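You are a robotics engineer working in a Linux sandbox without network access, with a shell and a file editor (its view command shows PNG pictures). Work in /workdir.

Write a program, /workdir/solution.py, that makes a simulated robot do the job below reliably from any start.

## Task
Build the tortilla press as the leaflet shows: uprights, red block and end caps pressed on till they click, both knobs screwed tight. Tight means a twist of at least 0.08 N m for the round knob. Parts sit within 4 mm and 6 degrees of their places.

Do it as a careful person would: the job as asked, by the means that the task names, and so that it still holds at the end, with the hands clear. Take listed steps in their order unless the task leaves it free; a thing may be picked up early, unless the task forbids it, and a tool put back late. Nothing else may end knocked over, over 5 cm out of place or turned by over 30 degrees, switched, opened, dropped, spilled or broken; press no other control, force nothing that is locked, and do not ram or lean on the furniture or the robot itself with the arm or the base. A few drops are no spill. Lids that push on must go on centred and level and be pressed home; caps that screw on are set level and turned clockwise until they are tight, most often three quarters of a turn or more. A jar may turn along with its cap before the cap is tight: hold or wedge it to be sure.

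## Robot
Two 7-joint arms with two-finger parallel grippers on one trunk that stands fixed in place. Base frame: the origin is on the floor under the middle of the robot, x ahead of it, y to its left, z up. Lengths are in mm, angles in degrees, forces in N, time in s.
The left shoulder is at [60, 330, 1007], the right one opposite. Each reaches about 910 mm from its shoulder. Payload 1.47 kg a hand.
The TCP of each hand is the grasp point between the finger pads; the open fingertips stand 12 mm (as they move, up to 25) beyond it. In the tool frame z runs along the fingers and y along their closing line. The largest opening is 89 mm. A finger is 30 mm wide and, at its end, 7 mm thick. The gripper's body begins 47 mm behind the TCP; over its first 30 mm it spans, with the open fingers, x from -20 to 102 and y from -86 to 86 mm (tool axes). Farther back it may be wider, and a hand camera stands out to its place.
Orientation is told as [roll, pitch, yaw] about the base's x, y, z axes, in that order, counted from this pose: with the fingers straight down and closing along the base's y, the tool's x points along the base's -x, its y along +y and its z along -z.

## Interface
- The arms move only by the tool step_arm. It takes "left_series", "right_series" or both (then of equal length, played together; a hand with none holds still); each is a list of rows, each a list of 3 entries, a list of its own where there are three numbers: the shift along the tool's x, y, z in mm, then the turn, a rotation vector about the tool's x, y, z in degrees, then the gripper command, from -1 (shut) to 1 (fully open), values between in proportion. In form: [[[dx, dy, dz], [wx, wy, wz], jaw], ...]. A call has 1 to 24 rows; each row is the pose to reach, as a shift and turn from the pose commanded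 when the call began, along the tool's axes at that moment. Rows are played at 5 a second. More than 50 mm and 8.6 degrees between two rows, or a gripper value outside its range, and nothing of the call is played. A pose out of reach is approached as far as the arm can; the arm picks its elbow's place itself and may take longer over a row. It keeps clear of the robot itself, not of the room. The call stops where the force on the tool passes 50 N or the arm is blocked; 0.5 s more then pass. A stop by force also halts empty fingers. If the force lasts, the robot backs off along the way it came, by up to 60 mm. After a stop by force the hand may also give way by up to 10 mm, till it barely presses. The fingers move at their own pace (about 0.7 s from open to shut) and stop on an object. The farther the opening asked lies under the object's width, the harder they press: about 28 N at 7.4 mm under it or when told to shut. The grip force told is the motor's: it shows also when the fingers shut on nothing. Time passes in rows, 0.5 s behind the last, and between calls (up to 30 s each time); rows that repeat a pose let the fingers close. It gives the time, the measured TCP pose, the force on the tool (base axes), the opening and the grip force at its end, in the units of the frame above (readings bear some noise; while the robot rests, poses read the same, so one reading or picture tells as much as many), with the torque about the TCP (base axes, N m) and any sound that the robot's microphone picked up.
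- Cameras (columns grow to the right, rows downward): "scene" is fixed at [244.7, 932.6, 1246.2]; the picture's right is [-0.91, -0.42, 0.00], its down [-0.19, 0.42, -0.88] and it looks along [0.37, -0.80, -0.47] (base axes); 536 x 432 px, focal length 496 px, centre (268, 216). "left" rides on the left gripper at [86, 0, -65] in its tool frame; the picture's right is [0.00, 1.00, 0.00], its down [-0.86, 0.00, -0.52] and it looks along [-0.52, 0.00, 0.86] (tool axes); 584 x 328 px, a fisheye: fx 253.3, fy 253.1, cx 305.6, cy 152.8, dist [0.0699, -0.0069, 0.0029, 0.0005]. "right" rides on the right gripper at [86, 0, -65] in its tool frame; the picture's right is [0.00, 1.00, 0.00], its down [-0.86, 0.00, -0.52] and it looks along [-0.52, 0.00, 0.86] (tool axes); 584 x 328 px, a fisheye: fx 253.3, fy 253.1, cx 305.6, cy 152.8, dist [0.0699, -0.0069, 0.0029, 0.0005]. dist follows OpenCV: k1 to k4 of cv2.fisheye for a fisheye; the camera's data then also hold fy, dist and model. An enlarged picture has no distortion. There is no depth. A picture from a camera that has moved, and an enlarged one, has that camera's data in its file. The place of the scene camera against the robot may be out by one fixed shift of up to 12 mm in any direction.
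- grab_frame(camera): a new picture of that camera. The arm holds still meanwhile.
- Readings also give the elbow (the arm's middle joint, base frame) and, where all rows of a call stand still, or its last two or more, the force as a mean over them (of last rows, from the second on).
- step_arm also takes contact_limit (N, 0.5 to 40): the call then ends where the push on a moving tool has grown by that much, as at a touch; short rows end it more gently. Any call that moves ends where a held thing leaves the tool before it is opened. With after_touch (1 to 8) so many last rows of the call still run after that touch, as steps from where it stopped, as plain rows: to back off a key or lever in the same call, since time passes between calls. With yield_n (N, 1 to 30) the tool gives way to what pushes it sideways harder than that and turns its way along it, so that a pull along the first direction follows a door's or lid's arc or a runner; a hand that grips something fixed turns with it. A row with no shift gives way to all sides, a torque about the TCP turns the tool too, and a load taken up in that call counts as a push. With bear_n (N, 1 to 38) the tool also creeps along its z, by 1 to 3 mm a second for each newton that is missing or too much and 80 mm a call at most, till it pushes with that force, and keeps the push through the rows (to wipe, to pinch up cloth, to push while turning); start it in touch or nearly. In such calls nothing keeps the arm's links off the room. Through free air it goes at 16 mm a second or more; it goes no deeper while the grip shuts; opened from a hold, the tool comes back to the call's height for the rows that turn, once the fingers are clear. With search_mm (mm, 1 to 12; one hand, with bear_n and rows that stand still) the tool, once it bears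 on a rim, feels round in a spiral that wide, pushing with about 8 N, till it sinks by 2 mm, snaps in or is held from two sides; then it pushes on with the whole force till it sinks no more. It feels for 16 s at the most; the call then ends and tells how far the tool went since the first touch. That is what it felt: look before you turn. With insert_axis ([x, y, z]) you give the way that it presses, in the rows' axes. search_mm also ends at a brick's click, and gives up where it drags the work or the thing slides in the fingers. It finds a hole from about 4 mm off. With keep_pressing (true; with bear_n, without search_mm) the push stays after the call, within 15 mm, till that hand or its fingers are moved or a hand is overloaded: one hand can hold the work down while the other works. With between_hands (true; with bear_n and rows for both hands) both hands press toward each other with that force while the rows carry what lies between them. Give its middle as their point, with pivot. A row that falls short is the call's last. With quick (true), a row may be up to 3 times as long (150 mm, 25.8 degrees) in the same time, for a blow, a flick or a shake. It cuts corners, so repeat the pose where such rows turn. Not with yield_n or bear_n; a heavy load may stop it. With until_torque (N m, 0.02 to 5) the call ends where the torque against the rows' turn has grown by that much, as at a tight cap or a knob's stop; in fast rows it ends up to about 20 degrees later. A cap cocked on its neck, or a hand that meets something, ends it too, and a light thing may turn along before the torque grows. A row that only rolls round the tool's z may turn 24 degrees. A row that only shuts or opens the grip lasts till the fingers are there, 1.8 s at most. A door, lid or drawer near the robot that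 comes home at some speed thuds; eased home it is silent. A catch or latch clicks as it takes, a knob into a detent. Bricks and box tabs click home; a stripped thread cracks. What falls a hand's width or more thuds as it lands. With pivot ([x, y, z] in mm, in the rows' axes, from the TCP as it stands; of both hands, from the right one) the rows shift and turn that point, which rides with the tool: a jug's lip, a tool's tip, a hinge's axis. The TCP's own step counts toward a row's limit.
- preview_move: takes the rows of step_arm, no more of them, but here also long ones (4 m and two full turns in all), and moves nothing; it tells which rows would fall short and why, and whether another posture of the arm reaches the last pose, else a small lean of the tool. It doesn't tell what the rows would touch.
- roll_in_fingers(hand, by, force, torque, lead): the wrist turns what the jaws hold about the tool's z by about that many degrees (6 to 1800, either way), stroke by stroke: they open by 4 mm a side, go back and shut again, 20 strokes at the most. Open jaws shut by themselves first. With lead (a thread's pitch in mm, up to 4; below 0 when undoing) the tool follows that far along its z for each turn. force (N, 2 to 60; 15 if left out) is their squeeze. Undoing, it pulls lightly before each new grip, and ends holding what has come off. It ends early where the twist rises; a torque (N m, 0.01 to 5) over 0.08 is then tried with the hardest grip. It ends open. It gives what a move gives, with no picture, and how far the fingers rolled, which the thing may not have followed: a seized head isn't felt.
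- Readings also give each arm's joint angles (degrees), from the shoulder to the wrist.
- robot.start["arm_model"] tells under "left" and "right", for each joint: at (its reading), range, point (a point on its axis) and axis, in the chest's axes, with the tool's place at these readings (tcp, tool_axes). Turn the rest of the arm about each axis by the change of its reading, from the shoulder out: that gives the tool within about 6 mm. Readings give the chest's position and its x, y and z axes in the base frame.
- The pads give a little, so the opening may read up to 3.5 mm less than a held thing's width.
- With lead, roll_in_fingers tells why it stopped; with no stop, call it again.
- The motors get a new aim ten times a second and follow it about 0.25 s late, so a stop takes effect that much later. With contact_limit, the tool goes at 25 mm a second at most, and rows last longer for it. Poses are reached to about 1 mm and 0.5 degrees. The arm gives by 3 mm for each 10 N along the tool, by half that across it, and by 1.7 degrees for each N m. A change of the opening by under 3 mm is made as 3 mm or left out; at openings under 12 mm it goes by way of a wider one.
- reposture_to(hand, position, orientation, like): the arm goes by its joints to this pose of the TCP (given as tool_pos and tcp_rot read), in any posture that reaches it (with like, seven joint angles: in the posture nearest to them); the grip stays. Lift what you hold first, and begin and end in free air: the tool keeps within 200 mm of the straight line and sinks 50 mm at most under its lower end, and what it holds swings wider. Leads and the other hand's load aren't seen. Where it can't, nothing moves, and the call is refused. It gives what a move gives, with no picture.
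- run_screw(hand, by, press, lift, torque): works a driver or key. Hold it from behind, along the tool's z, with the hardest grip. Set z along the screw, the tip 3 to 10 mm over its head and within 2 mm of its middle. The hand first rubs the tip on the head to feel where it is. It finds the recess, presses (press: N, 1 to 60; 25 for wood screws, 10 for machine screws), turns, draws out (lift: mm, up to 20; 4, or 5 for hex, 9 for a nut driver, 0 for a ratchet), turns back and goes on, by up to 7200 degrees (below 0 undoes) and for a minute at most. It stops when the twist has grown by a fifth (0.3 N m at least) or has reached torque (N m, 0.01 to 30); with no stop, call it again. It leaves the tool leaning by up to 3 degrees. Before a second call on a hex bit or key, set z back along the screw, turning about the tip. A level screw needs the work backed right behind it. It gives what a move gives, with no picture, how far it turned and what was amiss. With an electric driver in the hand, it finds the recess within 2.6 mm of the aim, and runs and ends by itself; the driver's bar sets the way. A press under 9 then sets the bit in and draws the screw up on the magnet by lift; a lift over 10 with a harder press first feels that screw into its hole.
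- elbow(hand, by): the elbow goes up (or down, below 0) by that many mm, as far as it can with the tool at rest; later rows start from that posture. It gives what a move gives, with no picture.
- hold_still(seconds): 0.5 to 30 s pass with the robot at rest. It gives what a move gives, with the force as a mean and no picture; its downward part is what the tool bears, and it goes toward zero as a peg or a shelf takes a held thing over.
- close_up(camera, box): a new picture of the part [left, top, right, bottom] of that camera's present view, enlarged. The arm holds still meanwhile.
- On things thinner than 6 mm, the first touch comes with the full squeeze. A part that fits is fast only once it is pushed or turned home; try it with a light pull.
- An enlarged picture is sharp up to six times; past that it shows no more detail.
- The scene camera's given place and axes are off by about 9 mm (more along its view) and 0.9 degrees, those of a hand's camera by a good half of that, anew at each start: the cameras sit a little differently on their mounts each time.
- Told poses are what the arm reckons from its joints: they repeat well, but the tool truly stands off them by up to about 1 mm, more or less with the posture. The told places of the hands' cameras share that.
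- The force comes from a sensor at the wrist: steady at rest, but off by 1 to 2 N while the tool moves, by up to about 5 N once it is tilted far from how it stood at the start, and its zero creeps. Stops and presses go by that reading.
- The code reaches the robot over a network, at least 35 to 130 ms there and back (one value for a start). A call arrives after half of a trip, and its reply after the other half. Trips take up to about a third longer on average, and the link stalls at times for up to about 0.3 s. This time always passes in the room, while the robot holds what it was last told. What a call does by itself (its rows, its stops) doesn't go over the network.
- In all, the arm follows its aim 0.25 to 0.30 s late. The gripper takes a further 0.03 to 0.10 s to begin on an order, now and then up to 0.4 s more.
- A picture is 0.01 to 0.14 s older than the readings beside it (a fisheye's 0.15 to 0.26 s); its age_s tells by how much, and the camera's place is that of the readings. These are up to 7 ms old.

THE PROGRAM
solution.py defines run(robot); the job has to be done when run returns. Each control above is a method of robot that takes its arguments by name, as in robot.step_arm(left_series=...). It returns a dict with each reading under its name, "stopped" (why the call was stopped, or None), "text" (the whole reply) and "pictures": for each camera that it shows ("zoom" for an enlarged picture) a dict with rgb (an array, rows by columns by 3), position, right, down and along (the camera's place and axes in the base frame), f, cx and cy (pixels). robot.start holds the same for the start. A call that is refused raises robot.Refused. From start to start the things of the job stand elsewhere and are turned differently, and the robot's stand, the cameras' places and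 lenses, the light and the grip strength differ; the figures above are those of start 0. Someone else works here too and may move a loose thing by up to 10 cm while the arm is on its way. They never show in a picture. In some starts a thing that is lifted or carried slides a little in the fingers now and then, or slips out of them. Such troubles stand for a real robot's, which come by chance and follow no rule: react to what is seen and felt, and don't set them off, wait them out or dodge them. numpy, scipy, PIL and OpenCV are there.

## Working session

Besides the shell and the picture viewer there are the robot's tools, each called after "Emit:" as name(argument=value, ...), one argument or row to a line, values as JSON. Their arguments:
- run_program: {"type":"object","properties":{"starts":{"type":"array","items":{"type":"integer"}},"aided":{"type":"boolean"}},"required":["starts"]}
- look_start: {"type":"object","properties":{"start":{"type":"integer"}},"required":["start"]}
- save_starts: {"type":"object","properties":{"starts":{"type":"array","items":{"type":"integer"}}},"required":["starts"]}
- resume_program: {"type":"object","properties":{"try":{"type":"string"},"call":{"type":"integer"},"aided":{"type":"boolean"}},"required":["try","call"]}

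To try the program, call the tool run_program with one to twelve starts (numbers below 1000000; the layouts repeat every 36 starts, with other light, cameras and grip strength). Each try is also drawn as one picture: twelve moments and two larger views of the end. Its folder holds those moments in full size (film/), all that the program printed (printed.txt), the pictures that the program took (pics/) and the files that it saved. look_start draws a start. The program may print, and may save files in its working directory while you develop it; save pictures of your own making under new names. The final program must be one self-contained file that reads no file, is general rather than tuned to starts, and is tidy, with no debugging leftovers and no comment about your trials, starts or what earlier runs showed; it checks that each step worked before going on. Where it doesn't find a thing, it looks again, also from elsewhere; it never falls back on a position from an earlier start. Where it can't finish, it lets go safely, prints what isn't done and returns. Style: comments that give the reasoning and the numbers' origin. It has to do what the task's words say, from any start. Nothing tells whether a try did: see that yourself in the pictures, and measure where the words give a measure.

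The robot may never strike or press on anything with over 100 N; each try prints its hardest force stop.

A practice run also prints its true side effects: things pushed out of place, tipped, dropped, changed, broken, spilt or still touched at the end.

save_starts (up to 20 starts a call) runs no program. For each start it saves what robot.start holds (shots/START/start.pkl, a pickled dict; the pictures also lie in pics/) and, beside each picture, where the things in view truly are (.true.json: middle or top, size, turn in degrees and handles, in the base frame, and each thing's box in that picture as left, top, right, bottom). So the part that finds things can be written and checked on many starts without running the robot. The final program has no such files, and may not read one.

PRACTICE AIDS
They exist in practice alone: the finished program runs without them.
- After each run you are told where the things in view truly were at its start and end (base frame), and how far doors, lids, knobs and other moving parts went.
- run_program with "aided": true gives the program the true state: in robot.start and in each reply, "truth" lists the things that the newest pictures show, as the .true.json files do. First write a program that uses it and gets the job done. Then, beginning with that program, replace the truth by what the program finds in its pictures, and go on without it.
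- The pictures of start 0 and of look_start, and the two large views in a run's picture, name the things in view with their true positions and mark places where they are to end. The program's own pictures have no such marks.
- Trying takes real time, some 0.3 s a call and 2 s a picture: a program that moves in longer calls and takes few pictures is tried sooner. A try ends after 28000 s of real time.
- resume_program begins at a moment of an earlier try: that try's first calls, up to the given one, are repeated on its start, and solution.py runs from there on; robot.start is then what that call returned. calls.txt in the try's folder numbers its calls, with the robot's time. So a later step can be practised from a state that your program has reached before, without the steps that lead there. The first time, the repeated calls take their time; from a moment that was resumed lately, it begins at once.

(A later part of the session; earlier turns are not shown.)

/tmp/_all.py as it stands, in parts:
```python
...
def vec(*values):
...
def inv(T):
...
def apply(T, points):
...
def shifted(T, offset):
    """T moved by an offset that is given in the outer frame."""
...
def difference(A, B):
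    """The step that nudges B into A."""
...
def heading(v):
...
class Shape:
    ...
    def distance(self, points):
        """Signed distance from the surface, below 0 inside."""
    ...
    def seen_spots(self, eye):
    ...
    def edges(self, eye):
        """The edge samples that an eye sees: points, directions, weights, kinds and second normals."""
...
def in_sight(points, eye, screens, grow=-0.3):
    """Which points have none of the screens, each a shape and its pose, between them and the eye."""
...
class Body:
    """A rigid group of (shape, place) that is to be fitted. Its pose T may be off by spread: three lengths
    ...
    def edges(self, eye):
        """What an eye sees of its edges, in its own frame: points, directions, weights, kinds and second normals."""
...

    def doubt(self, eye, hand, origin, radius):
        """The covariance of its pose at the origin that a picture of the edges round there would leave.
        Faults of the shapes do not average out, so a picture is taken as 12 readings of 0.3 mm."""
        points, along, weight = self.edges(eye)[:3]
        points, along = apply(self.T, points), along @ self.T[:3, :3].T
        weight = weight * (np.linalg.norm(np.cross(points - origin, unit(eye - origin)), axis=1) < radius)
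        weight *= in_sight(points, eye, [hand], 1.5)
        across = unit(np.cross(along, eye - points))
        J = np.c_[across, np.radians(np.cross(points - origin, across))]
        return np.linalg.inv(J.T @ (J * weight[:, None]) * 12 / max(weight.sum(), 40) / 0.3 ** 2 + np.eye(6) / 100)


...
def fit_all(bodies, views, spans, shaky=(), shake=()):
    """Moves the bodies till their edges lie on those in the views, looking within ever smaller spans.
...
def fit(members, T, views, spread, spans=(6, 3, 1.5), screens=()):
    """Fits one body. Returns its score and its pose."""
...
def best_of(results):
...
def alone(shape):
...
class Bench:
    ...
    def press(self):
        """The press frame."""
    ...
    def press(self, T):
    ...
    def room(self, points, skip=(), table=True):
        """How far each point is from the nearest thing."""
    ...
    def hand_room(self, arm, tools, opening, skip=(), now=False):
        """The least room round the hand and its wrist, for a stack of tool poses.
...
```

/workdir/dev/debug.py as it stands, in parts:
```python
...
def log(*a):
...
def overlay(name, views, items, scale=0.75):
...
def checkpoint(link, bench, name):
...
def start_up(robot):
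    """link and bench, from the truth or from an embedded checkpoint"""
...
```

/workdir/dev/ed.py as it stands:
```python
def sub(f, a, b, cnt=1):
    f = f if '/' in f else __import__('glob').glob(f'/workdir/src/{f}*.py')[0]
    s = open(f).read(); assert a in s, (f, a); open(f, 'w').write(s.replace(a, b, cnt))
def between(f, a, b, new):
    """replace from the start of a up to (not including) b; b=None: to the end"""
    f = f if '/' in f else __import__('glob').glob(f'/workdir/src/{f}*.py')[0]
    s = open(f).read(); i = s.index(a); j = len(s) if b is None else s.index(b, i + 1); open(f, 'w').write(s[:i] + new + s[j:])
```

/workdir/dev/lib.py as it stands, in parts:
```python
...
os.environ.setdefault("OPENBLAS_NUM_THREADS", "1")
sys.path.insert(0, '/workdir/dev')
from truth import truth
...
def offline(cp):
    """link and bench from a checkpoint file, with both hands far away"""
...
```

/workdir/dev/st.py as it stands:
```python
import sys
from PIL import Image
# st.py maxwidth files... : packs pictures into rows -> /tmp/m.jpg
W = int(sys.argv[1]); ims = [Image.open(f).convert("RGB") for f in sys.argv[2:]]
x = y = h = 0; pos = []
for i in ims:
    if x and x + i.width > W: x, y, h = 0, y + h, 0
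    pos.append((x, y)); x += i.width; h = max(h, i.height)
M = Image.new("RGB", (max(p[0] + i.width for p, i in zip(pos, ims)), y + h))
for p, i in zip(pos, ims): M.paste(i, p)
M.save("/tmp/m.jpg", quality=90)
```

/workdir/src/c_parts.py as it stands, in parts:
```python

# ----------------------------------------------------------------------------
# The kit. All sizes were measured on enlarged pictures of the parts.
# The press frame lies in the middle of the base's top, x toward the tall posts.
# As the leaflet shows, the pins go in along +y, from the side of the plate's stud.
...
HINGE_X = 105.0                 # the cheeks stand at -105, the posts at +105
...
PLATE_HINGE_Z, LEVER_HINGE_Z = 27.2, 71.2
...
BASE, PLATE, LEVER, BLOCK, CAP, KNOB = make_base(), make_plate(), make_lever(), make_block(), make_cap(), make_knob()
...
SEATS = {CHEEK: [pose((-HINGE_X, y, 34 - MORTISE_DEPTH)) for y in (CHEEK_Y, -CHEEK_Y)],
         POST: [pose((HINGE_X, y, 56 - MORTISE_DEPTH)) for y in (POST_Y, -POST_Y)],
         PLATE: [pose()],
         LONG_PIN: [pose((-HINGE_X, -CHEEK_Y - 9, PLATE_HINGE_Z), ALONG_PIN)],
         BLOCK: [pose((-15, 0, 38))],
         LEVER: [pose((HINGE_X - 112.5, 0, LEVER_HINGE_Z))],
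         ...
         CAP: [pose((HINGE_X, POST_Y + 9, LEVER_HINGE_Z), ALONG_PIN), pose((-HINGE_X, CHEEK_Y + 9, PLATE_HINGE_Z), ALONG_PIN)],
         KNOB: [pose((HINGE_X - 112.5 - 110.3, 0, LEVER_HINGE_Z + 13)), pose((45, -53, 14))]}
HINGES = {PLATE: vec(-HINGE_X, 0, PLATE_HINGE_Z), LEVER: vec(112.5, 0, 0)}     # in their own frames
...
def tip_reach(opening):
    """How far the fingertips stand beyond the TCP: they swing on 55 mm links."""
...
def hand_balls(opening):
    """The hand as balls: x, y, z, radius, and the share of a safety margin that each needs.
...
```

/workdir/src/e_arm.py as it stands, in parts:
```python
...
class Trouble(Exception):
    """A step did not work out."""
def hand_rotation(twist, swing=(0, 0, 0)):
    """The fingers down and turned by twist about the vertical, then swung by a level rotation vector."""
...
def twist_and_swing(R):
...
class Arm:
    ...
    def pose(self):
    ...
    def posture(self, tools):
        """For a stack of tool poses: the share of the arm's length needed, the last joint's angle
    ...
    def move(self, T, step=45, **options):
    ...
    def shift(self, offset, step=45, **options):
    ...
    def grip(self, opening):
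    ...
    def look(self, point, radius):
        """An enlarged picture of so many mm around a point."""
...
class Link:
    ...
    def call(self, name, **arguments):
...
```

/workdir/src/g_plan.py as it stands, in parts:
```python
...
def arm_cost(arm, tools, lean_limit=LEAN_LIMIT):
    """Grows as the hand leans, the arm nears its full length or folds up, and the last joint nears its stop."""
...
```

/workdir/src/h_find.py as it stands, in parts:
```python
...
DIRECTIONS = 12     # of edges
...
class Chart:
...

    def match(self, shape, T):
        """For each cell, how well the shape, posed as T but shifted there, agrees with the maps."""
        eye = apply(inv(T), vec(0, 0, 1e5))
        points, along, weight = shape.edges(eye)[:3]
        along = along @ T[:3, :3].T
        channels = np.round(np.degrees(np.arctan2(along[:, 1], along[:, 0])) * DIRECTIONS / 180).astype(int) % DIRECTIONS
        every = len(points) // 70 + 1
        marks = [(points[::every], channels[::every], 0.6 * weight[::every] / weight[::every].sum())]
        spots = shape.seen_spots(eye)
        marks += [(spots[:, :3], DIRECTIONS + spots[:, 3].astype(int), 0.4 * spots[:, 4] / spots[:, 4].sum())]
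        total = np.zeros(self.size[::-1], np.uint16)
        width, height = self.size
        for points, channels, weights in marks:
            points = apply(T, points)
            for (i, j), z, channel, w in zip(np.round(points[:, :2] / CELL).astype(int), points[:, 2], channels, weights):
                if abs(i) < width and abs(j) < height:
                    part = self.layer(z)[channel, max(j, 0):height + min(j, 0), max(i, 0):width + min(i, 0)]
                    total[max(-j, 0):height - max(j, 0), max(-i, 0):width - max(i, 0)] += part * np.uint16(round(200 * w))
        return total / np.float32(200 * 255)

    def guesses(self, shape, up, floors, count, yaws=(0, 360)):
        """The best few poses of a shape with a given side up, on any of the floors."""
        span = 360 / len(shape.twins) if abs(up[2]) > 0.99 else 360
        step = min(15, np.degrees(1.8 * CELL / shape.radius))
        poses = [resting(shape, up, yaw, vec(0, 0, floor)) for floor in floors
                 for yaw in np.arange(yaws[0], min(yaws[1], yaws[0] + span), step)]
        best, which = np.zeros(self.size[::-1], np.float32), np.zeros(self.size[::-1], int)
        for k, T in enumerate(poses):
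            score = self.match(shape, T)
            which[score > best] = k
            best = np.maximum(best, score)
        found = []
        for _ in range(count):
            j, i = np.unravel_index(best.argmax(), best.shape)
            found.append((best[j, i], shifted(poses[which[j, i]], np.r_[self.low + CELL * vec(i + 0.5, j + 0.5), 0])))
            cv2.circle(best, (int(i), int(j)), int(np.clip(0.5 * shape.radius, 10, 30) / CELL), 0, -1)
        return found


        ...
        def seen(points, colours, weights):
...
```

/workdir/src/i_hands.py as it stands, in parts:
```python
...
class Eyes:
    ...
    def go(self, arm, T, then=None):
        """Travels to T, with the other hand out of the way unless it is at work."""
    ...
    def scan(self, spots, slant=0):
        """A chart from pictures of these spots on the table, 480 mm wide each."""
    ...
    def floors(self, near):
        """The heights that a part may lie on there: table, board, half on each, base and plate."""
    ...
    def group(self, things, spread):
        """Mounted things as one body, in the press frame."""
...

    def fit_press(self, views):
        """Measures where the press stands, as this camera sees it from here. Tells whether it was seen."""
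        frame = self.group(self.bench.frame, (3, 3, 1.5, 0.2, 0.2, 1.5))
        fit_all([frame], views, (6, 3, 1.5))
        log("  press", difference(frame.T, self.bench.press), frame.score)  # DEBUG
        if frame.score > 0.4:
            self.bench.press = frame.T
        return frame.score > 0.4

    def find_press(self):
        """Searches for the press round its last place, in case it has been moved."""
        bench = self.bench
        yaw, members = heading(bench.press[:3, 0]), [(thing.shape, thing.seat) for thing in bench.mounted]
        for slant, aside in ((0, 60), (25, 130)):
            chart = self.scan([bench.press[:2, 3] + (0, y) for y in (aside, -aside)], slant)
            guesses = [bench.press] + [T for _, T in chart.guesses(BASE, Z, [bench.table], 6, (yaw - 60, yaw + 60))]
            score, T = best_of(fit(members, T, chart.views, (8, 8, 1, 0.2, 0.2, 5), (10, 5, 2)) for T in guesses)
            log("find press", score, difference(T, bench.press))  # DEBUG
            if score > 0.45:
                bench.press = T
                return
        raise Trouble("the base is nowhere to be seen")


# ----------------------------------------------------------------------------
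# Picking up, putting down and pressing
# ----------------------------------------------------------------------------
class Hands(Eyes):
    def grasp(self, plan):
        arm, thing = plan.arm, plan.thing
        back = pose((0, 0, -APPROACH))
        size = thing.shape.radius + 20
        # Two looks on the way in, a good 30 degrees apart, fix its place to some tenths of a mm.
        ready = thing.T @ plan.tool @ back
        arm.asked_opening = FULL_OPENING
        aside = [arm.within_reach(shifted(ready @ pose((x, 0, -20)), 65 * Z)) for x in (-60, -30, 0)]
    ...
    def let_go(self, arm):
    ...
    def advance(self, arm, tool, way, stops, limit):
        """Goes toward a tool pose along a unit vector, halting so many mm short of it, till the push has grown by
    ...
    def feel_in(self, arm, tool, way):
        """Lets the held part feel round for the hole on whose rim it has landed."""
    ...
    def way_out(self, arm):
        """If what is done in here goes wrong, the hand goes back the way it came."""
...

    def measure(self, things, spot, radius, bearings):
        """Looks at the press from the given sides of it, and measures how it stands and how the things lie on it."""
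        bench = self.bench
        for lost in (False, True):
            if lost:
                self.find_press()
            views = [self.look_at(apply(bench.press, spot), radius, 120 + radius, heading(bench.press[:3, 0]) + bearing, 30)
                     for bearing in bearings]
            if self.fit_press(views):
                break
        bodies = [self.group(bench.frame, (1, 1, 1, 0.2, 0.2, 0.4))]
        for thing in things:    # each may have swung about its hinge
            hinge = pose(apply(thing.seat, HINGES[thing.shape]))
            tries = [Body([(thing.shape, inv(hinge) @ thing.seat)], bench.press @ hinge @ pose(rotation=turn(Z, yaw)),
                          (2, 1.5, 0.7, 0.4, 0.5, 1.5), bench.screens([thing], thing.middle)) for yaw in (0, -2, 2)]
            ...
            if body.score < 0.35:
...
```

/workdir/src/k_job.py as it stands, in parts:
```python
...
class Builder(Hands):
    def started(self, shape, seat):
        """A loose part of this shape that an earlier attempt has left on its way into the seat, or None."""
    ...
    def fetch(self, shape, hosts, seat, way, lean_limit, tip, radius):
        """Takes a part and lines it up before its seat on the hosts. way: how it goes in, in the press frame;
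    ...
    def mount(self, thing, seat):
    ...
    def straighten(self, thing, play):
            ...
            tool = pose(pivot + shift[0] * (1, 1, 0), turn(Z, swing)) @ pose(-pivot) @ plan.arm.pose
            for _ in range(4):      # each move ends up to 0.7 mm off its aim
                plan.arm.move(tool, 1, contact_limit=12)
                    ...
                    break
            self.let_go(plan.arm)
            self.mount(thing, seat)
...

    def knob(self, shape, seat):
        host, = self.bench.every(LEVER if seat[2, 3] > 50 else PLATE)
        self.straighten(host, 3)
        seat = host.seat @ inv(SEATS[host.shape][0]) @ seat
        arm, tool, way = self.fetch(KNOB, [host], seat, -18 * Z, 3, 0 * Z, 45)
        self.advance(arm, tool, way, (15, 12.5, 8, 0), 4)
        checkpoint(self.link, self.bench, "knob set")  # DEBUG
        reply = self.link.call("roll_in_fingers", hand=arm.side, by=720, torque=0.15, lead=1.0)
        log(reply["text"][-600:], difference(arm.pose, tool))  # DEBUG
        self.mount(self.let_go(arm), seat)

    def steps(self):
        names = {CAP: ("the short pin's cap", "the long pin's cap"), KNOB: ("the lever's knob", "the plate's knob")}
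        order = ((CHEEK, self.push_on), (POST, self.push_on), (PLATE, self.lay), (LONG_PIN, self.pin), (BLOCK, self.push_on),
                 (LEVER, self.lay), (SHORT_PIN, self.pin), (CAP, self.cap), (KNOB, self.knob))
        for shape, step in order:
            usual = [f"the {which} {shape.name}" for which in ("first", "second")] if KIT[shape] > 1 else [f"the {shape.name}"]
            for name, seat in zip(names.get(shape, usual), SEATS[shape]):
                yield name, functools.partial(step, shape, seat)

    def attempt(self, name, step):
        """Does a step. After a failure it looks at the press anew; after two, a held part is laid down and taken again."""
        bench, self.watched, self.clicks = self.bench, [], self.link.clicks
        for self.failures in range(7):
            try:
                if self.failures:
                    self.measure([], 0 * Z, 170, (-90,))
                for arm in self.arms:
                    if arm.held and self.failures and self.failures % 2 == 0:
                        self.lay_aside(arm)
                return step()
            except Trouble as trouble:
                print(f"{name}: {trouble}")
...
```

View /workdir/runs/023_start7/film.png

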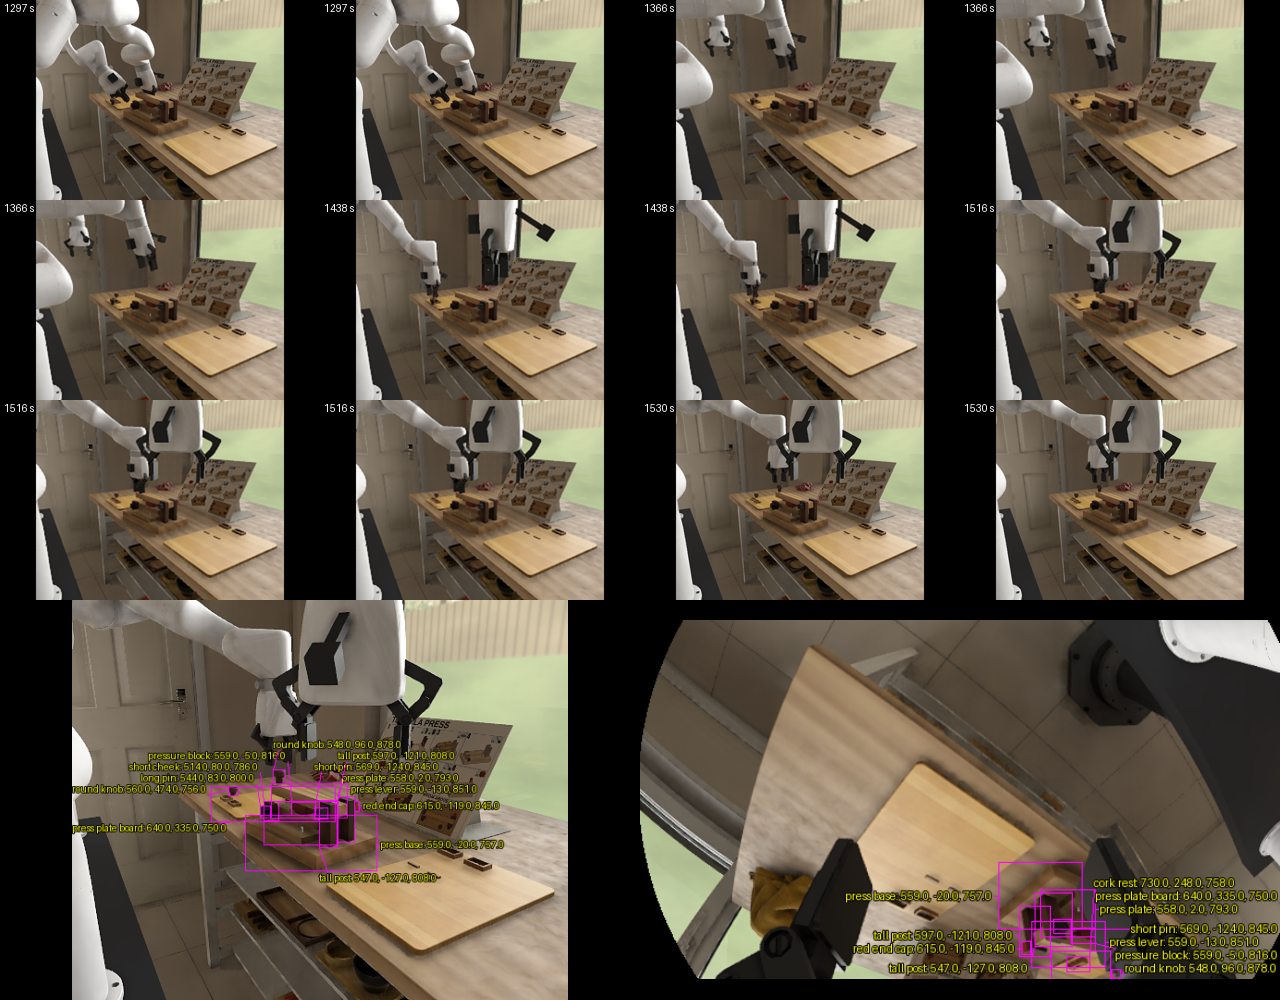

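```bash
cd /workdir && cat > dev/x5.py <<'EOF'
def run(robot):
  try:
    link, bench = start_up(robot)
    hands = Builder(link, bench)
    arm = [a for a in link.arms if a.held][0]
    knob = arm.held; arm.held = None
    first = arm.pose
    first = pose(knob.middle * (1, 1, 0) + first[2, 3] * Z, hand_rotation(twist_and_swing(first[:3, :3])[0]))
    for k in range(30):
        reply = link.call("roll_in_fingers", hand=arm.side, by=100, torque=0.15, lead=1.0)
        extra = {k: v for k, v in reply.items() if not k.startswith(("left", "right", "chest", "text", "pictures"))}
        log(k, extra, difference(arm.pose, first), arm.opening)
        arm.asked_opening = arm.opening
        arm.move(shifted(first, -k * 0.28 * Z))
        if reply["stopped"] or reply.get("fingers rolled", 100) < 95: break
    checkpoint(link, bench, "stopped")
    for k in range(2):
        reply = link.call("roll_in_fingers", hand=arm.side, by=60, torque=0.15, lead=1.0)
        extra = {k: v for k, v in reply.items() if not k.startswith(("left", "right", "chest", "text", "pictures"))}
        log(k, extra, difference(arm.pose, first), arm.opening)
    arm.asked_opening = 44
    arm.shift(50 * Z)
  except Exception: log(traceback.format_exc(limit=-2))
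EOF
python3 dev/build.py dev/x5.py runs/022_start7/cp_1025_knob_set.json
```

```text
2414 lines
```

Emit:
resume_program(
  try="022_start7",
  call=1025,
)

```text
start 7: the program ran to its end; ended at 1734 s after 47 calls; force stops 0; side effects: none; picture: runs/024_start7/film.png
truly, at the start (base frame, mm): press base middle [640.0, 4.0, 757.0], turned 75.0 degrees; press plate middle [707.0, 443.0, 769.0], turned -179.0 degrees; press lever middle [599.0, -425.0, 768.0], turned 166.0 degrees; long pin middle [643.0, -267.0, 760.0], turned -90.0 degrees; short pin middle [637.0, -321.0, 760.0], turned -90.0 degrees; short cheek middle [725.0, 322.0, 759.0], turned 148.0 degrees; short cheek middle [487.0, 255.0, 759.0], turned -108.0 degrees; tall post middle [833.0, -278.0, 755.0], turned 132.0 degrees; tall post middle [772.0, -201.0, 749.0], turned -105.0 degrees; pressure block middle [730.0, 248.0, 769.0], turned 0.0 degrees; red end cap middle [518.0, -267.0, 760.0], turned -90.0 degrees; red end cap middle [519.0, -321.0, 760.0], turned -90.0 degrees; round knob middle [480.0, 317.0, 766.0], turned -150.0 degrees; round knob middle [560.0, 474.0, 756.0], turned -70.0 degrees; press plate board middle [640.0, 335.0, 750.0], turned -90.0 degrees; press lever board middle [635.0, -355.0, 750.0], turned -90.0 degrees
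truly, at the end (base frame, mm): press base middle [559.0, -20.0, 757.0], turned -83.0 degrees; press plate middle [558.0, 2.0, 793.0], turned -82.0 degrees; press lever middle [562.0, -12.0, 851.0], turned -84.0 degrees; long pin middle [544.0, 83.0, 800.0], turned -83.0 degrees; short pin middle [569.0, -124.0, 845.0], turned -83.0 degrees; short cheek middle [514.0, 80.0, 786.0], turned 97.0 degrees; short cheek middle [578.0, 88.0, 786.0], turned 97.0 degrees; tall post middle [547.0, -127.0, 808.0], turned 97.0 degrees; tall post middle [597.0, -121.0, 808.0], turned 97.0 degrees; pressure block middle [559.0, -5.0, 816.0], turned -84.0 degrees; red end cap middle [615.0, -119.0, 845.0], turned -83.0 degrees; red end cap middle [596.0, 89.0, 800.0], turned -83.0 degrees; round knob middle [551.0, 97.0, 874.0], turned -148.0 degrees; round knob middle [560.0, 474.0, 756.0], turned -70.0 degrees; cork rest middle [730.0, 248.0, 758.0], turned -90.0 degrees; press plate board middle [640.0, 335.0, 750.0], turned -90.0 degrees
```

```bash
cd /workdir && dev/lg 024 7 40 400; grep roll_in runs/024_start7/calls_log.txt | tail -4 | sed 's/q=\[[^]]*\]//' | cut -c1-700
```

```text
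0 {'stopped': None, 't': 1472.4, 'fingers rolled': 100.0, 'strokes': 2} [1.5 0 -0.4 -1.4 1.5 -99.9] 44.10
1 {'stopped': None, 't': 1483.1, 'fingers rolled': 100.0, 'strokes': 2} [0.3 0.6 -0.3 -0.3 0 -99.7] 44.10
2 {'stopped': None, 't': 1494.0, 'fingers rolled': 100.0, 'strokes': 2} [-0.3 -0.3 -0.8 0.1 -0.1 -100.2] 44.10
3 {'stopped': None, 't': 1504.9, 'fingers rolled': 100.0, 'strokes': 2} [-0.3 -0.1 -0.8 0.2 0 -100] 44.10
4 {'stopped': None, 't': 1515.8, 'fingers rolled': 100.0, 'strokes': 2} [0 -0.1 -1 0 0.2 -100.1] 44.10
5 {'stopped': None, 't': 1526.7, 'fingers rolled': 100.0, 'strokes': 2} [-0.2 0.5 -1.6 -0.3 0 -100] 44.10
6 {'stopped': None, 't': 1537.7, 'fingers rolled': 100.0, 'strokes': 2} [0.1 -0.3 -1.6 0 -0.2 -99.6] 44.10
7 {'stopped': None, 't': 1548.7, 'fingers rolled': 100.0, 'strokes': 2} [0.1 -0.4 -1.8 -0.1 -0.1 -100.3] 44.10
8 {'stopped': None, 't': 1559.8, 'fingers rolled': 100.0, 'strokes': 2} [-0.3 -0.7 -2.3 0.2 0.1 -100] 44.10
9 {'stopped': None, 't': 1570.7, 'fingers rolled': 100.0, 'strokes': 2} [-0.6 0.7 -2.4 0 0.2 -100.1] 44.10
10 {'stopped': None, 't': 1581.3, 'fingers rolled': 100.0, 'strokes': 2} [-0.2 -0.3 -3.1 0 -0.2 -99.9] 44.10
11 {'stopped': None, 't': 1592.3, 'fingers rolled': 100.0, 'strokes': 2} [-0.3 -0.2 -2.9 -0.2 0 -99.9] 44.10
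12 {'stopped': None, 't': 1603.2, 'fingers rolled': 100.0, 'strokes': 2} [-0.5 -0.1 -3.2 0.1 0.1 -100.3] 44.10
13 {'stopped': None, 't': 1614.2, 'fingers rolled': 100.0, 'strokes': 2} [-0.3 -0.3 -3.7 0 0.2 -99.7] 44.10
14 {'stopped': None, 't': 1625.1, 'fingers rolled': 100.0, 'strokes': 2} [0.4 0.2 -3.7 0.1 -0.4 -100] 44.10
15 {'stopped': None, 't': 1636.0, 'fingers rolled': 100.0, 'strokes': 2} [0.7 0.1 -4.5 0 0.2 -100.2] 44.10
16 {'stopped': None, 't': 1647.0, 'fingers rolled': 100.0, 'strokes': 2} [0.5 0 -4.2 0 0.3 -99.9] 44.10
17 {'stopped': None, 't': 1657.6, 'fingers rolled': 100.0, 'strokes': 2} [0.2 -0.1 -4.7 0 -0.2 -99.8] 44.10
18 {'stopped': None, 't': 1668.2, 'fingers rolled': 100.0, 'strokes': 2} [-0.2 0.1 -5 -0.1 -0.1 -100.2] 44.10
19 {'stopped': None, 't': 1679.2, 'fingers rolled': 100.0, 'strokes': 2} [0.1 -0.8 -5.5 -0.2 0 -100.1] 44.10
20 {'stopped': None, 't': 1690.1, 'fingers rolled': 100.0, 'strokes': 2} [0 -0.4 -5.6 0.2 -0.2 -100] 44.10
21 {'stopped': 'the twist at the wrist rose to the torque asked for', 't': 1707.6, 'fingers rolled': 40.0, 'strokes': 2} [-0.4 1.1 -5.7 -0.1 -0.1 -19.6] 44.10
== checkpoint 1069 stopped t = 1708.80
0 {'stopped': 'the twist at the wrist rose to the torque asked for', 't': 1720.9, 'fingers rolled': 1.0, 'strokes': 2} [0.3 0 -5.6 -0.2 -0.1 -8.4] 44.10
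1 {'stopped': 'the twist at the wrist rose to the torque asked for', 't': 1732.8, 'fingers rolled': 1.0, 'strokes': 2} [0.4 0.4 -5.5 -0.1 -0.1 -15.6] 44.10
#1066 t=1690.1 roll_in_fingers {'hand': 'left', 'by': 100, 'torque': 0.15, 'lead': 1.0} l p=[544.9, 96.7, 896.5] r=[-0.2, 0.0, 87.4] F=[-1.9, -0.5, -0.6] M=[0.03, -0.29, 0.0] o=44.1 g=0.1  || fingers rolled: 100.0 | strokes: 2
#1068 t=1707.6 roll_in_fingers {'hand': 'left', 'by': 100, 'torque': 0.15, 'lead': 1.0} l p=[544.5, 98.2, 896.4] r=[0.1, 0.1, 167.8] F=[-1.5, -0.9, -0.5] M=[0.08, -0.23, -0.01] o=44.1 g=0.0  || fingers rolled: 40.0 | strokes: 2 | stopped: the twist at the wrist rose to the torque asked for
#1070 t=1720.9 roll_in_fingers {'hand': 'left', 'by': 60, 'torque': 0.15, 'lead': 1.0} l p=[545.2, 97.1, 896.5] r=[0.2, 0.1, 179.0] F=[-2.0, -0.8, -0.1] M=[0.06, -0.3, -0.02] o=44.1 g=0.1  || fingers rolled: 1.0 | strokes: 2 | stopped: the twist at the wrist rose to the torque asked for
#1071 t=1732.8 roll_in_fingers {'hand': 'left', 'by': 60, 'torque': 0.15, 'lead': 1.0} l p=[545.3, 97.5, 896.6] r=[0.1, 0.1, 171.8] F=[-2.0, -1.0, -0.1] M=[0.08, -0.29, -0.01] o=44.1 g=0.0  || fingers rolled: 1.0 | strokes: 2 | stopped: the twist at the wrist rose to the torque asked for
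```

```bash
cd /workdir
cat > /tmp/e.py <<'EOF'
import sys; sys.path.insert(0, '/workdir/dev')
from ed import *
sub('d', '''    def doubt(self, eye, hand, origin, radius):''', '''    def spots(self, eye):
        """What an eye sees of its coloured spots, in its own frame: points, colours and weights."""
        placed, rows = [(shape, self.T @ place) for shape, place in self.members], []
        for k, (shape, place) in enumerate(self.members):
            spots = shape.seen_spots(apply(inv(placed[k][1]), eye))
            spots = spots[in_sight(apply(placed[k][1], spots[:, :3]), eye, placed[:k] + placed[k + 1:])]
            rows.append(np.c_[apply(place, spots[:, :3]), spots[:, 3:5]])
        return np.concatenate(rows)

    def doubt(self, eye, hand, origin, radius):''')
between('h', '    def match(self, shape, T):', '        total = np.zeros(self.size', '''    def match(self, members, T):
        """For each cell, how well a group of shapes, posed as T but shifted there, agrees with the maps."""
        body, eye = Body(members, T, np.ones(6)), vec(0, 0, 1e5)
        points, along, weight = body.edges(eye)[:3]
        along = along @ T[:3, :3].T
        channels = np.round(np.degrees(np.arctan2(along[:, 1], along[:, 0])) * DIRECTIONS / 180).astype(int) % DIRECTIONS
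        every = len(points) // 70 + 1
        marks = [(points[::every], channels[::every], 0.6 * weight[::every] / weight[::every].sum())]
        spots = body.spots(eye)[::len(members) // 3 + 1]
        marks += [(spots[:, :3], DIRECTIONS + spots[:, 3].astype(int), 0.4 * spots[:, 4] / spots[:, 4].sum())]
''')
sub('h', '''    def guesses(self, shape, up, floors, count, yaws=(0, 360)):
        """The best few poses of a shape with a given side up, on any of the floors."""''', '''    def guesses(self, shape, up, floors, count, yaws=(0, 360), members=None):
        """The best few poses of a shape with a given side up, on any of the floors. It may be one of a group's members."""''')
sub('h', 'score = self.match(shape, T)', 'score = self.match(members or alone(shape), T)')
between('i', '    def fit_press(self, views):', '\n\n# ------', '''    def fit_press(self, views):
        """Measures where the press stands, as this camera sees it from here. Tells whether it was seen.
        A fit has a reach of about 5 mm, so a poor one is begun anew from places round about."""
        tries = []
        for x, y in sorted(itertools.product((0, -8, 8), repeat=2), key=np.linalg.norm):
            frame = self.group(self.bench.frame, (3, 3, 1.5, 0.2, 0.2, 1.5))
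            frame.T = frame.start = frame.T @ pose((x, y, 0))
            fit_all([frame], views, (6, 3, 1.5))
            tries.append((frame.score, frame.T))
            if frame.score > 0.6:
                break
        score, T = best_of(tries)
        log("  press", difference(T, self.bench.press), score, len(tries))  # DEBUG
        if score > 0.42:
            self.bench.press = T
        return score > 0.42

    def find_press(self):
        """Searches for the press round its last place, in case it has been moved."""
        bench = self.bench
        yaw, members = heading(bench.press[:3, 0]), [(thing.shape, thing.seat) for thing in bench.mounted]
        for slant, aside in ((0, 60), (25, 130)):
            chart = self.scan([bench.press[:2, 3] + (0, y) for y in (aside, -aside)], slant)
            guesses = chart.guesses(BASE, Z, [bench.table], 4, (yaw - 60, yaw + 60), members)
            fits = [fit(members, T, chart.views, (5, 5, 1, 0.2, 0.2, 3), (8, 4, 2)) for _, T in guesses + [(0, bench.press)]]
            score, T = best_of(fits)
            log("find press", score, difference(T, bench.press), [g[0] for g in guesses], [f[0] for f in fits])  # DEBUG
            overlay("find press", chart.views, [(s, T @ p) for s, p in members])  # DEBUG
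            if score > 0.45:
                bench.press = T
                return
        raise Trouble("the base is nowhere to be seen")
''')
sub('c', '''KNOB: [pose((HINGE_X - 112.5 - 110.3, 0, LEVER_HINGE_Z + 13)), pose((45, -53, 14))]}''', '''KNOB: [pose((45, -53, 14)), pose((HINGE_X - 112.5 - 110.3, 0, LEVER_HINGE_Z + 13))]}''')
sub('k', '''KNOB: ("the lever's knob", "the plate's knob")''', '''KNOB: ("the plate's knob", "the lever's knob")''')
between('k', '    def knob(self, shape, seat):', '    def steps(self):', '''    def knob(self, shape, seat):
        """Sets a knob on its stud and screws it tight. The plate and the lever can swing by some mm on their pins,
        so each is drawn straight by its knob; the plate first, as it takes the lever along."""
        bench = self.bench
        host, = bench.every(LEVER if seat[2, 3] > 50 else PLATE)

        def find_stud():
            self.measure(bench.every(PLATE, LEVER), vec(-10, 0, 45), 150, (-90, 90))
            return host.seat @ inv(SEATS[host.shape][0]) @ seat

        stud = find_stud()
        thing = self.started(KNOB, stud)
        if not thing:
            arm, tool, way = self.fetch(KNOB, [host], stud, -18 * Z, 3, 0 * Z, 45)
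            with self.way_out(arm):     # the stud's first 4 to 5 mm go in freely
                left = self.advance(arm, tool, way, (15, 12.5, 8, 0), 4)
                if left > 9:
                    left = self.feel_in(arm, tool, way)
                if left > 9:
                    raise Trouble("the knob does not go onto its stud")
            thing = self.let_go(arm)
            checkpoint(self.link, self.bench, "knob set")  # DEBUG
        for _ in range(3):
            self.screw(thing, (bench.press @ stud)[2, 3], (seat - stud)[1, 3] * bench.press[:3, 1])
            stud = find_stud()
            thing.T = bench.press @ stud
            log("  stud off", (stud - seat)[:3, 3])  # DEBUG
            if abs((stud - seat)[1, 3]) < 1.6:
                return self.mount(thing, stud)
        raise Trouble(f"the {host.shape.name} does not lie straight")

''')
sub('i', '''    def measure(self, things, spot''', '''    def stroke(self, arm, knob, place):
        """The longest run of tool poses at a place, clockwise 5 degrees apart, in which the open fingers have room."""
        tools = np.array([pose(place, hand_rotation(twist)) for twist in range(720, 0, -5)])
        free = (self.bench.hand_room(arm, tools, ROLL_OPENING + 1, [knob]) > 1) & (np.abs(arm.posture(tools)[1]) < 150)
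        runs = [np.arange(k, k + np.argmin(np.r_[free[k:k + 34], False])) for k in range(72)]
        return tools[min(runs, key=lambda run: np.minimum(arm_cost(arm, tools[run]), 9).max(initial=9) - len(run) / 4)]

    def screw(self, knob, floor, shift):
        """Screws a knob down to a floor, stroke by stroke, draws it aside by shift and tightens it once more.
        Its thread takes 6 turns of 1 mm. The twist is about twice the 0.08 N m that the task asks for."""
        def place():
            return np.r_[knob.T[:2, 3], floor + KNOB_HOLD + tip_reach(30)]

        strokes = {arm: self.stroke(arm, knob, place()) for arm in self.arms}
        arm = min(self.arms, key=lambda arm: arm_cost(arm, strokes[arm]).max(initial=0) - len(strokes[arm]) / 4)
        stroke = strokes[arm]
        log("  stroke", arm.side, len(stroke), [len(s) for s in strokes.values()])  # DEBUG
        if len(stroke) < 5:
            raise Trouble("there is no room to turn the knob")
        arm.asked_opening = ROLL_OPENING
        self.go(arm, shifted(stroke[0], 42 * Z), stroke[-1])
        views = [arm.look(knob.middle, 40)]
        arm.move(shifted(stroke[0], 22 * Z))
        views.append(arm.look(knob.middle, 40))
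        upright = pose(np.r_[knob.T[:2, 3], floor + 3])
        score, knob.T = fit(alone(KNOB), upright, views, (2, 2, 3, 0.3, 0.3, 0.1), (6, 3, 1.5))
        log("  knob", score, difference(knob.T, upright))  # DEBUG
        overlay("screw", views, [(KNOB, knob.T)], 0.6)  # DEBUG
        if score < 0.45:
            raise Trouble("the knob is not on its stud")
        stroke = pose(place() - stroke[0, :3, 3]) @ stroke
        height, by, rolled, stops = np.clip(knob.T[2, 3] - floor, 0, 6), 5 * (len(stroke) - 1), 0, 0
        try:
            while stops < 2:
                if rolled > 3400 or arm.move(shifted(stroke[0], max(height - rolled / 360, 0) * Z), 6, contact_limit=8):
                    raise Trouble("the knob does not get tight")
                if stops:
                    arm.grip(0)
                    self.nudge(arm, shifted(arm.pose, shift))
                    stroke, shift = pose(shift) @ stroke, 0 * Z
                reply = self.link.call("roll_in_fingers", hand=arm.side, by=by, torque=0.15, lead=1)
                arm.asked_opening, rolled = ROLL_OPENING, rolled + max(reply["fingers rolled"], 20)
                stops = stops + 1 if "twist" in (reply["stopped"] or "") else 0
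                log("   rolled", rolled, reply["stopped"], arm.force)  # DEBUG
        finally:
            arm.shift(45 * Z, 12)

    def nudge(self, arm, tool):
        """Makes a short move exactly; each try ends up to 0.7 mm off its aim."""
        for _ in range(4):
            if np.linalg.norm((arm.pose - tool)[:2, 3]) > 0.4:
                arm.move(tool, 1, contact_limit=12)
                log("   nudge", difference(arm.pose, tool), arm.force)  # DEBUG

    def measure(self, things, spot''')
sub('i', '''class Hands(Eyes):''', '''ROLL_OPENING = 44.0     # to which the fingers open between two strokes on a knob
KNOB_HOLD = 21.0        # the fingertips' height over a knob's foot; its head reaches from 19 to 32 mm


class Hands(Eyes):''')
between('k', '            for _ in range(4):      # each move ends', '            self.let_go(plan.arm)', '''            self.nudge(plan.arm, tool)
''')
EOF
python3 /tmp/e.py
cat > /tmp/t.py <<'EOF'
exec(open('/workdir/dev/lib.py').read())
link, bench = offline('/workdir/runs/022_start7/cp_1028_the_levers_knob.json')
hands = Builder(link, bench)
knob = [t for t in bench.every(KNOB) if t.seat is not None][0]
for hold in (19, 21, 23, 25):
  for seat in SEATS[KNOB]:
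    T = bench.press @ seat
    out = []
    for arm in link.arms:
        s = hands.stroke(arm, knob, T[:3, 3] + (hold + tip_reach(30)) * Z)
        out.append((len(s), twist_and_swing(s[0][:3, :3])[0] if len(s) else None, arm_cost(arm, s).max(initial=0)))
    log(hold, seat[:3, 3], out)
EOF
python3 /tmp/t.py
```

```text
19 [45 -53 14] ((3 170.00 0.00) (3 -10.00 0.26))
19 [-117.8 0 84.2] ((34 -60.00 0.41) (34 -0.00 0.78))
21 [45 -53 14] ((5 175.00 0.00) (5 -5.00 0.40))
21 [-117.8 0 84.2] ((34 -60.00 0.41) (34 -0.00 0.80))
23 [45 -53 14] ((7 -175.00 0.00) (7 -175.00 0.00))
23 [-117.8 0 84.2] ((34 -60.00 0.41) (34 -0.00 0.82))
25 [45 -53 14] ((9 -170.00 0.00) (9 -170.00 0.00))
25 [-117.8 0 84.2] ((34 -60.00 0.41) (34 -0.00 0.84))
```

```bash
cd /workdir && cat > /tmp/t.py <<'EOF'
exec(open('/workdir/dev/lib.py').read())
link, bench = offline('/workdir/runs/022_start7/cp_1028_the_levers_knob.json')
for t in bench.every(PLATE, LEVER): t.seat = SEATS[t.shape][0]
bench.press = bench.press
T = bench.press @ SEATS[KNOB][0]
for hold in (21, 24):
  for op in (30, 37, 45):
    out = []
    for tw in range(-60, 41, 10):
        tool = T @ pose((0, 0, hold + tip_reach(30)), hand_rotation(90 + tw))
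        b = hand_balls(op); P = apply(tool, b[:, :3])
        best = min(((t.shape.distance(apply(inv(t.T), P)) - b[:, 3]).min(), t.shape.name[:5], (t.shape.distance(apply(inv(t.T), P)) - b[:, 3]).argmin()) for t in bench.mounted if t.shape is not KNOB)
        out.append(f"{tw}:{best[0]:.0f}{best[1]}{best[2] % 32}")
    print(hold, op, *out)
EOF
python3 /tmp/t.py
```

```text
21 30 -60:-2lever25 -50:0lever25 -40:3lever25 -30:8lever26 -20:10plate0 -10:8short25 0:6post26 10:-0post26 20:-2post26 30:-2post29 40:-1post29
21 37 -60:-3lever25 -50:-2lever25 -40:2lever25 -30:6lever25 -20:9plate0 -10:6short25 0:5short25 10:-0post26 20:-2post26 30:-2post29 40:-2post29
21 45 -60:-2lever24 -50:-2lever25 -40:0lever25 -30:5lever25 -20:8plate0 -10:4short25 0:3short25 10:-2post25 20:-4post25 30:-5post28 40:-3post28
24 30 -60:0lever25 -50:2lever25 -40:5lever25 -30:9lever25 -20:11plate0 -10:10short25 0:7post25 10:2post26 20:1post26 30:1post29 40:2post29
24 37 -60:-0lever25 -50:1lever25 -40:3lever25 -30:7plate0 -20:10plate0 -10:7short25 0:6post25 10:0post25 20:-0post25 30:-1post28 40:1post28
24 45 -60:-2lever24 -50:0lever24 -40:2lever25 -30:6plate0 -20:9plate0 -10:6short25 0:5short25 10:-1post25 20:-4post25 30:-4post28 40:-2post28
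```

```bash
cd /workdir && cat > /tmp/e.py <<'EOF'
import sys; sys.path.insert(0, '/workdir/dev')
from ed import *
between('i', '    def stroke(self, arm, knob, place):', '    def screw(', '''    def stroke(self, arm, knob, place):
        """The longest run of tool poses at a place, clockwise 3 degrees apart, in which the parted fingers have room.
        Between the lever and the post, the plate's knob leaves them about 40 degrees."""
        tools = np.array([pose(place, hand_rotation(twist)) for twist in range(720, 0, -3)])
        free = (self.bench.hand_room(arm, tools, ROLL_OPENING + 2, [knob]) > 0) & (np.abs(arm.posture(tools)[1]) < 150)
        runs = [np.arange(k, k + np.argmin(np.r_[free[k:k + 57], False])) for k in range(120)]
        return tools[min(runs, key=lambda run: arm_cost(arm, tools[run]).max(initial=0) - len(run) / 4)]

''')
sub('i', 'ROLL_OPENING = 44.0     # to which the fingers open between two strokes on a knob', 'ROLL_OPENING = 39.0     # between two strokes on a knob')
sub('i', 'KNOB_HOLD = 21.0 ', 'KNOB_HOLD = 23.5 ')
sub('i', '5 * (len(stroke) - 1)', '3 * (len(stroke) - 1)')
sub('i', 'if len(stroke) < 5:', 'if len(stroke) < 6:')
sub('i', 'max(reply["fingers rolled"], 20)', 'max(reply["fingers rolled"], 15)')
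sub('i', '''                arm.asked_opening, rolled = ROLL_OPENING, rolled + ''', '''                rolled += ''')
sub('i', '''                    stroke, shift = pose(shift) @ stroke, 0 * Z
''', '''                    stroke, shift, arm.asked_opening = pose(shift) @ stroke, 0 * Z, ROLL_OPENING
''')
between('k', '            arm, tool, way = self.fetch(KNOB', '            thing = self.let_go(arm)', '''            arm, tool, way = self.fetch(KNOB, [host], shifted(stud, 6 * Z), -12 * Z, 3, 0 * Z, 45)
            with self.way_out(arm):     # the stud's first 4 to 5 mm go in freely
                left = self.advance(arm, tool, way, (9, 6.5, 3, -3), 3)
                if left > 3:
                    left = self.feel_in(arm, tool, way)
                if left > 3:
                    raise Trouble("the knob does not go onto its stud")
''')
EOF
python3 /tmp/e.py; ls runs/021_start7/cp_*; python3 dev/build.py dev/x2.py runs/021_start7/cp_0896_the_long_pins_cap.json
```

```text
runs/021_start7/cp_0768_taken_cap.json
runs/021_start7/cp_0790_backed.json
runs/021_start7/cp_0812_the_short_pins_cap.json
runs/021_start7/cp_0826_taken_cap.json
runs/021_start7/cp_0872_backed.json
runs/021_start7/cp_0896_the_long_pins_cap.json
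runs/021_start7/cp_0934_taken_knob.json
2503 lines
```

Emit:
resume_program(
  try="021_start7",
  call=896,
)

```text
start 7: the program ran to its end; ended at 2248 s after 332 calls; force stops 0; side effects: none; picture: runs/025_start7/film.png
truly, at the start (base frame, mm): press base middle [640.0, 4.0, 757.0], turned 75.0 degrees; press plate middle [707.0, 443.0, 769.0], turned -179.0 degrees; press lever middle [599.0, -425.0, 768.0], turned 166.0 degrees; long pin middle [643.0, -267.0, 760.0], turned -90.0 degrees; short pin middle [637.0, -321.0, 760.0], turned -90.0 degrees; short cheek middle [725.0, 322.0, 759.0], turned 148.0 degrees; short cheek middle [487.0, 255.0, 759.0], turned -108.0 degrees; tall post middle [833.0, -278.0, 755.0], turned 132.0 degrees; tall post middle [772.0, -201.0, 749.0], turned -105.0 degrees; pressure block middle [730.0, 248.0, 769.0], turned 0.0 degrees; red end cap middle [518.0, -267.0, 760.0], turned -90.0 degrees; red end cap middle [519.0, -321.0, 760.0], turned -90.0 degrees; round knob middle [480.0, 317.0, 766.0], turned -150.0 degrees; round knob middle [560.0, 474.0, 756.0], turned -70.0 degrees; press plate board middle [640.0, 335.0, 750.0], turned -90.0 degrees; press lever board middle [635.0, -355.0, 750.0], turned -90.0 degrees
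truly, at the end (base frame, mm): press base middle [559.0, -20.0, 757.0], turned -83.0 degrees; press plate middle [557.0, 2.0, 793.0], turned -83.0 degrees; press lever middle [559.0, -14.0, 851.0], turned -83.0 degrees; long pin middle [543.0, 84.0, 800.0], turned -83.0 degrees; short pin middle [570.0, -125.0, 845.0], turned -83.0 degrees; short cheek middle [514.0, 80.0, 786.0], turned 97.0 degrees; short cheek middle [578.0, 88.0, 786.0], turned 97.0 degrees; tall post middle [547.0, -127.0, 808.0], turned 97.0 degrees; tall post middle [597.0, -121.0, 808.0], turned 97.0 degrees; pressure block middle [558.0, -5.0, 816.0], turned -85.0 degrees; red end cap middle [616.0, -120.0, 845.0], turned -83.0 degrees; red end cap middle [596.0, 91.0, 800.0], turned -83.0 degrees; round knob middle [512.0, -71.0, 806.0], turned -157.0 degrees; round knob middle [545.0, 94.0, 874.0], turned -65.0 degrees; press leaflet middle [932.0, -18.0, 873.0], turned -91.0 degrees; cork rest middle [730.0, 248.0, 758.0], turned -90.0 degrees
```

```bash
cd /workdir && dev/lg 025 7 200 200 | grep -v "^ rolled .* None"
```

```text
===== the plate's knob
unwind left [-21.8 6.1 51.1 141.7 117.3 14.9 4.1] False
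 press [-8.6 -3.2 -0.7 -0.1 -0.2 0.5] 0.64 2
 measure plate 0.70 [0.1 1.7 1.7][0.1 -0.3 0.9] 0.67
 measure lever 0.79 [-0.5 -0.3 0.2][-2.1 0 0.4] 0.67
unwind left [17.3 17.2 -32.1 127.3 2.9 25.4 -150.2] False
inspect knob 2 0.88 [559.8 473.6 740.1][0.4 -0.4 9.2] (1.43 18.47)
unwind left [-37.3 17.7 18.8 121.8 14 35.7 104.3] False
inspect knob 2 0.84 [480 316.7 750.2][0.2 -0.8 9.2] (1.55 7.67)
plan knob left 2.34 [479.4 316.4 793.4][-179.8 -0.8 9.2] 46.00 True
unwind left [90 -85.3 -81.6 139 -81.9 76.9 -175.1] False
 flat 0.89 0.89 [-0.7 0.1 -0.2 0.1 1.5 4.5]
 pick fit 0.89 [-0.1 0.1 0.2 -0.3 0.9 -10.4]
 grip 29.20 30 [0.3 -0.2 0.6 -0.1 0 0.1]
== checkpoint 953 taken knob t = 1380.50
 watch (1.66 2.39 220 68) [2.2 1 2.4 2.8 2.7 2.9]
 slid 0.94 0.95 [0.8 0.1 0.9 -0.1 -0.7 0]
 compare [-0.1 0 0.2 0 0.9 0] 0.87 host [0 0.3 -0.9 0 0.2 -0.1] 0.64 cam [0.5 -1 -0.6 0.1 0.1 -0.1]
 slid 0.91 0.91 [0.8 0 0.5 -0.1 -0.3 0]
 compare [-0.3 0.2 0.7 -0.5 0 0] 0.88 host [-0.7 -1.8 1.4 0.2 -0.5 -0.4] 0.73 cam [0.6 -0.5 0 0.2 0.1 0]
 slid 0.91 0.91 [0.8 0.1 0.4 0 -0.4 0]
 compare [-0.8 0.2 1.1 -0.3 -0.2 0] 0.85 host [-1.1 -1.7 0.9 0.2 -0.6 -0.3] 0.73 cam [0.7 -0.9 -0.1 0.2 0.2 0.1]
 advance 9 [0.2 -0.3 8.8] [0.3 0 0] [0.1 -0.1 0] False
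 advance 6.50 [0.5 0 6.3] [-0.2 0.4 0] [-0.2 -0.4 -0.2] False
 advance 3 [0.2 0.5 4.5] [0.3 0 0] [-0.6 -0.1 2.3] False
 advance -3 [-0.1 0.4 4.5] [0.3 0 0] [0.1 -0.1 0.9] True
 feel in None [2.7 3.1 -0.5 -0.4 0.6 0.8] [-1.7 -3.2 7.4]
== checkpoint 979 knob set t = 1426.10
 stroke left 12 (12 12)
 knob 0.61 [0.1 0.2 3.4 0.1 0 0]
 rolled 2160.00 the twist at the wrist rose to the torque asked for [-1.3 -1 -0.4]
 nudge [1.8 0.4 -0.1 0.1 -0.1 -0.2] [0.7 -0.6 -0.4]
 nudge [0.2 0.3 0 0.1 -0.2 -0.2] [1 0.3 -0.3]
 rolled 2175.00 the twist at the wrist rose to the torque asked for [-1.5 -0.9 -0.5]
 press [0.3 0.1 0.8 0 -0.1 -0.1] 0.73 1
 measure plate 0.69 [-0.1 0 1.6][0.3 -0.1 -0.3] 0.67
 measure lever 0.80 [1.5 -2.9 0.2][-2.1 0 1] 0.67
 stud off [-0.4 -0.2 1.4]
== checkpoint 1134 the plates knob t = 1968.20
===== the lever's knob
 press [0 -0.3 -0.2 0 -0.2 -0.1] 0.73 1
 measure plate 0.69 [-0.1 0.1 1.8][0.3 -0.2 -0.3] 0.69
 measure lever 0.80 [1.7 -2.8 0.4][-2.1 -0.1 1] 0.69
plan knob left 2.07 [559.6 473.3 777.8][-179.7 0.5 -95.8] 46.00 True
 flat 0.87 0.88 [0 0.8 -0.2 1.7 0.1 -3.4]
 pick fit 0.87 [0.1 -0.4 0.2 -0.4 0.3 9.7]
 grip 29.60 30 [-0.8 -0.1 -0.5 -0.2 0.2 0]
== checkpoint 1156 taken knob t = 1998.40
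 watch (1.44 2.46 200 68) [0.6 1.5 1 1.9 1.7 2.9]
 slid 0.98 0.98 [0.1 0.7 0.5 0.1 0.1 0]
 compare [-1.8 -0.1 1.2 -0.1 0 0] 0.90 host [0.1 1 -0.9 -0.1 -0.2 -0.1] 0.82 cam [0.7 -1.1 -0.3 0.2 0 -0.2]
 slid 0.94 0.94 [0.2 0.6 0.2 0.4 0 0]
 compare [-1.3 0 1.3 0 -0.1 0] 0.91 host [-0.1 0.9 -0.7 -0.1 -0.1 -0.1] 0.86 cam [0.6 -1 -0.8 0.1 0 -0.2]
 advance 9 [0.4 0 8.6] [-0.3 -0.1 -0.2] [0.2 0.3 -0.1] False
 advance 6.50 [0.1 -0.3 6.1] [0.4 0.1 0.3] [-0.1 0.1 0.1] False
 advance 3 [0 -0.2 3.4] [-0.3 -0.2 -0.2] [-0.1 0.1 -0.1] False
 advance -3 [0 0.3 0.2] [-0.2 -0.3 -0.2] [0.1 0 0.9] True
== checkpoint 1176 knob set t = 2023.20
 stroke left 57 (57 57)
 knob 0.87 [0.4 -1.6 1.8 0 0 0]
 rolled 2146.00 the twist at the wrist rose to the torque asked for [-1.6 -0.8 -0.5]
 nudge [0 0.3 -0.3 0 0.2 -0.3] [-2.6 -0.8 -0.4]
 rolled 2161.00 the twist at the wrist rose to the torque asked for [-1.6 -0.6 -0.4]
unwind left [26.6 14 -0.8 101.9 0.4 64.2 109.1] False
 press [0.2 0.3 0.4 -0.1 -0.1 0] 0.73 1
 measure plate 0.68 [-0.1 0 1.6][0.2 -0.1 -0.2] 0.68
 measure lever 0.82 [1.9 0.6 0.2][-2.2 0 0] 0.68
 stud off [1.9 1.1 0.2]
== checkpoint 1228 the levers knob t = 2247.40
```

```bash
cd /workdir && ls runs/025_start7/ov*; python3 dev/st.py 1760 runs/025_start7/ov_9*compare_knob.jpg runs/025_start7/ov_9*screw.jpg
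```

```text
runs/025_start7/ov_1134_measure.jpg
runs/025_start7/ov_1144_measure.jpg
runs/025_start7/ov_1152_pick_knob.jpg
runs/025_start7/ov_1163_compare_knob.jpg
runs/025_start7/ov_1168_compare_knob.jpg
runs/025_start7/ov_1184_screw.jpg
runs/025_start7/ov_1228_measure.jpg
runs/025_start7/ov_911_measure.jpg
runs/025_start7/ov_924_inspect_knob.jpg
runs/025_start7/ov_937_inspect_knob.jpg
runs/025_start7/ov_949_pick_knob.jpg
runs/025_start7/ov_960_compare_knob.jpg
runs/025_start7/ov_965_compare_knob.jpg
runs/025_start7/ov_970_compare_knob.jpg
runs/025_start7/ov_986_screw.jpg
```

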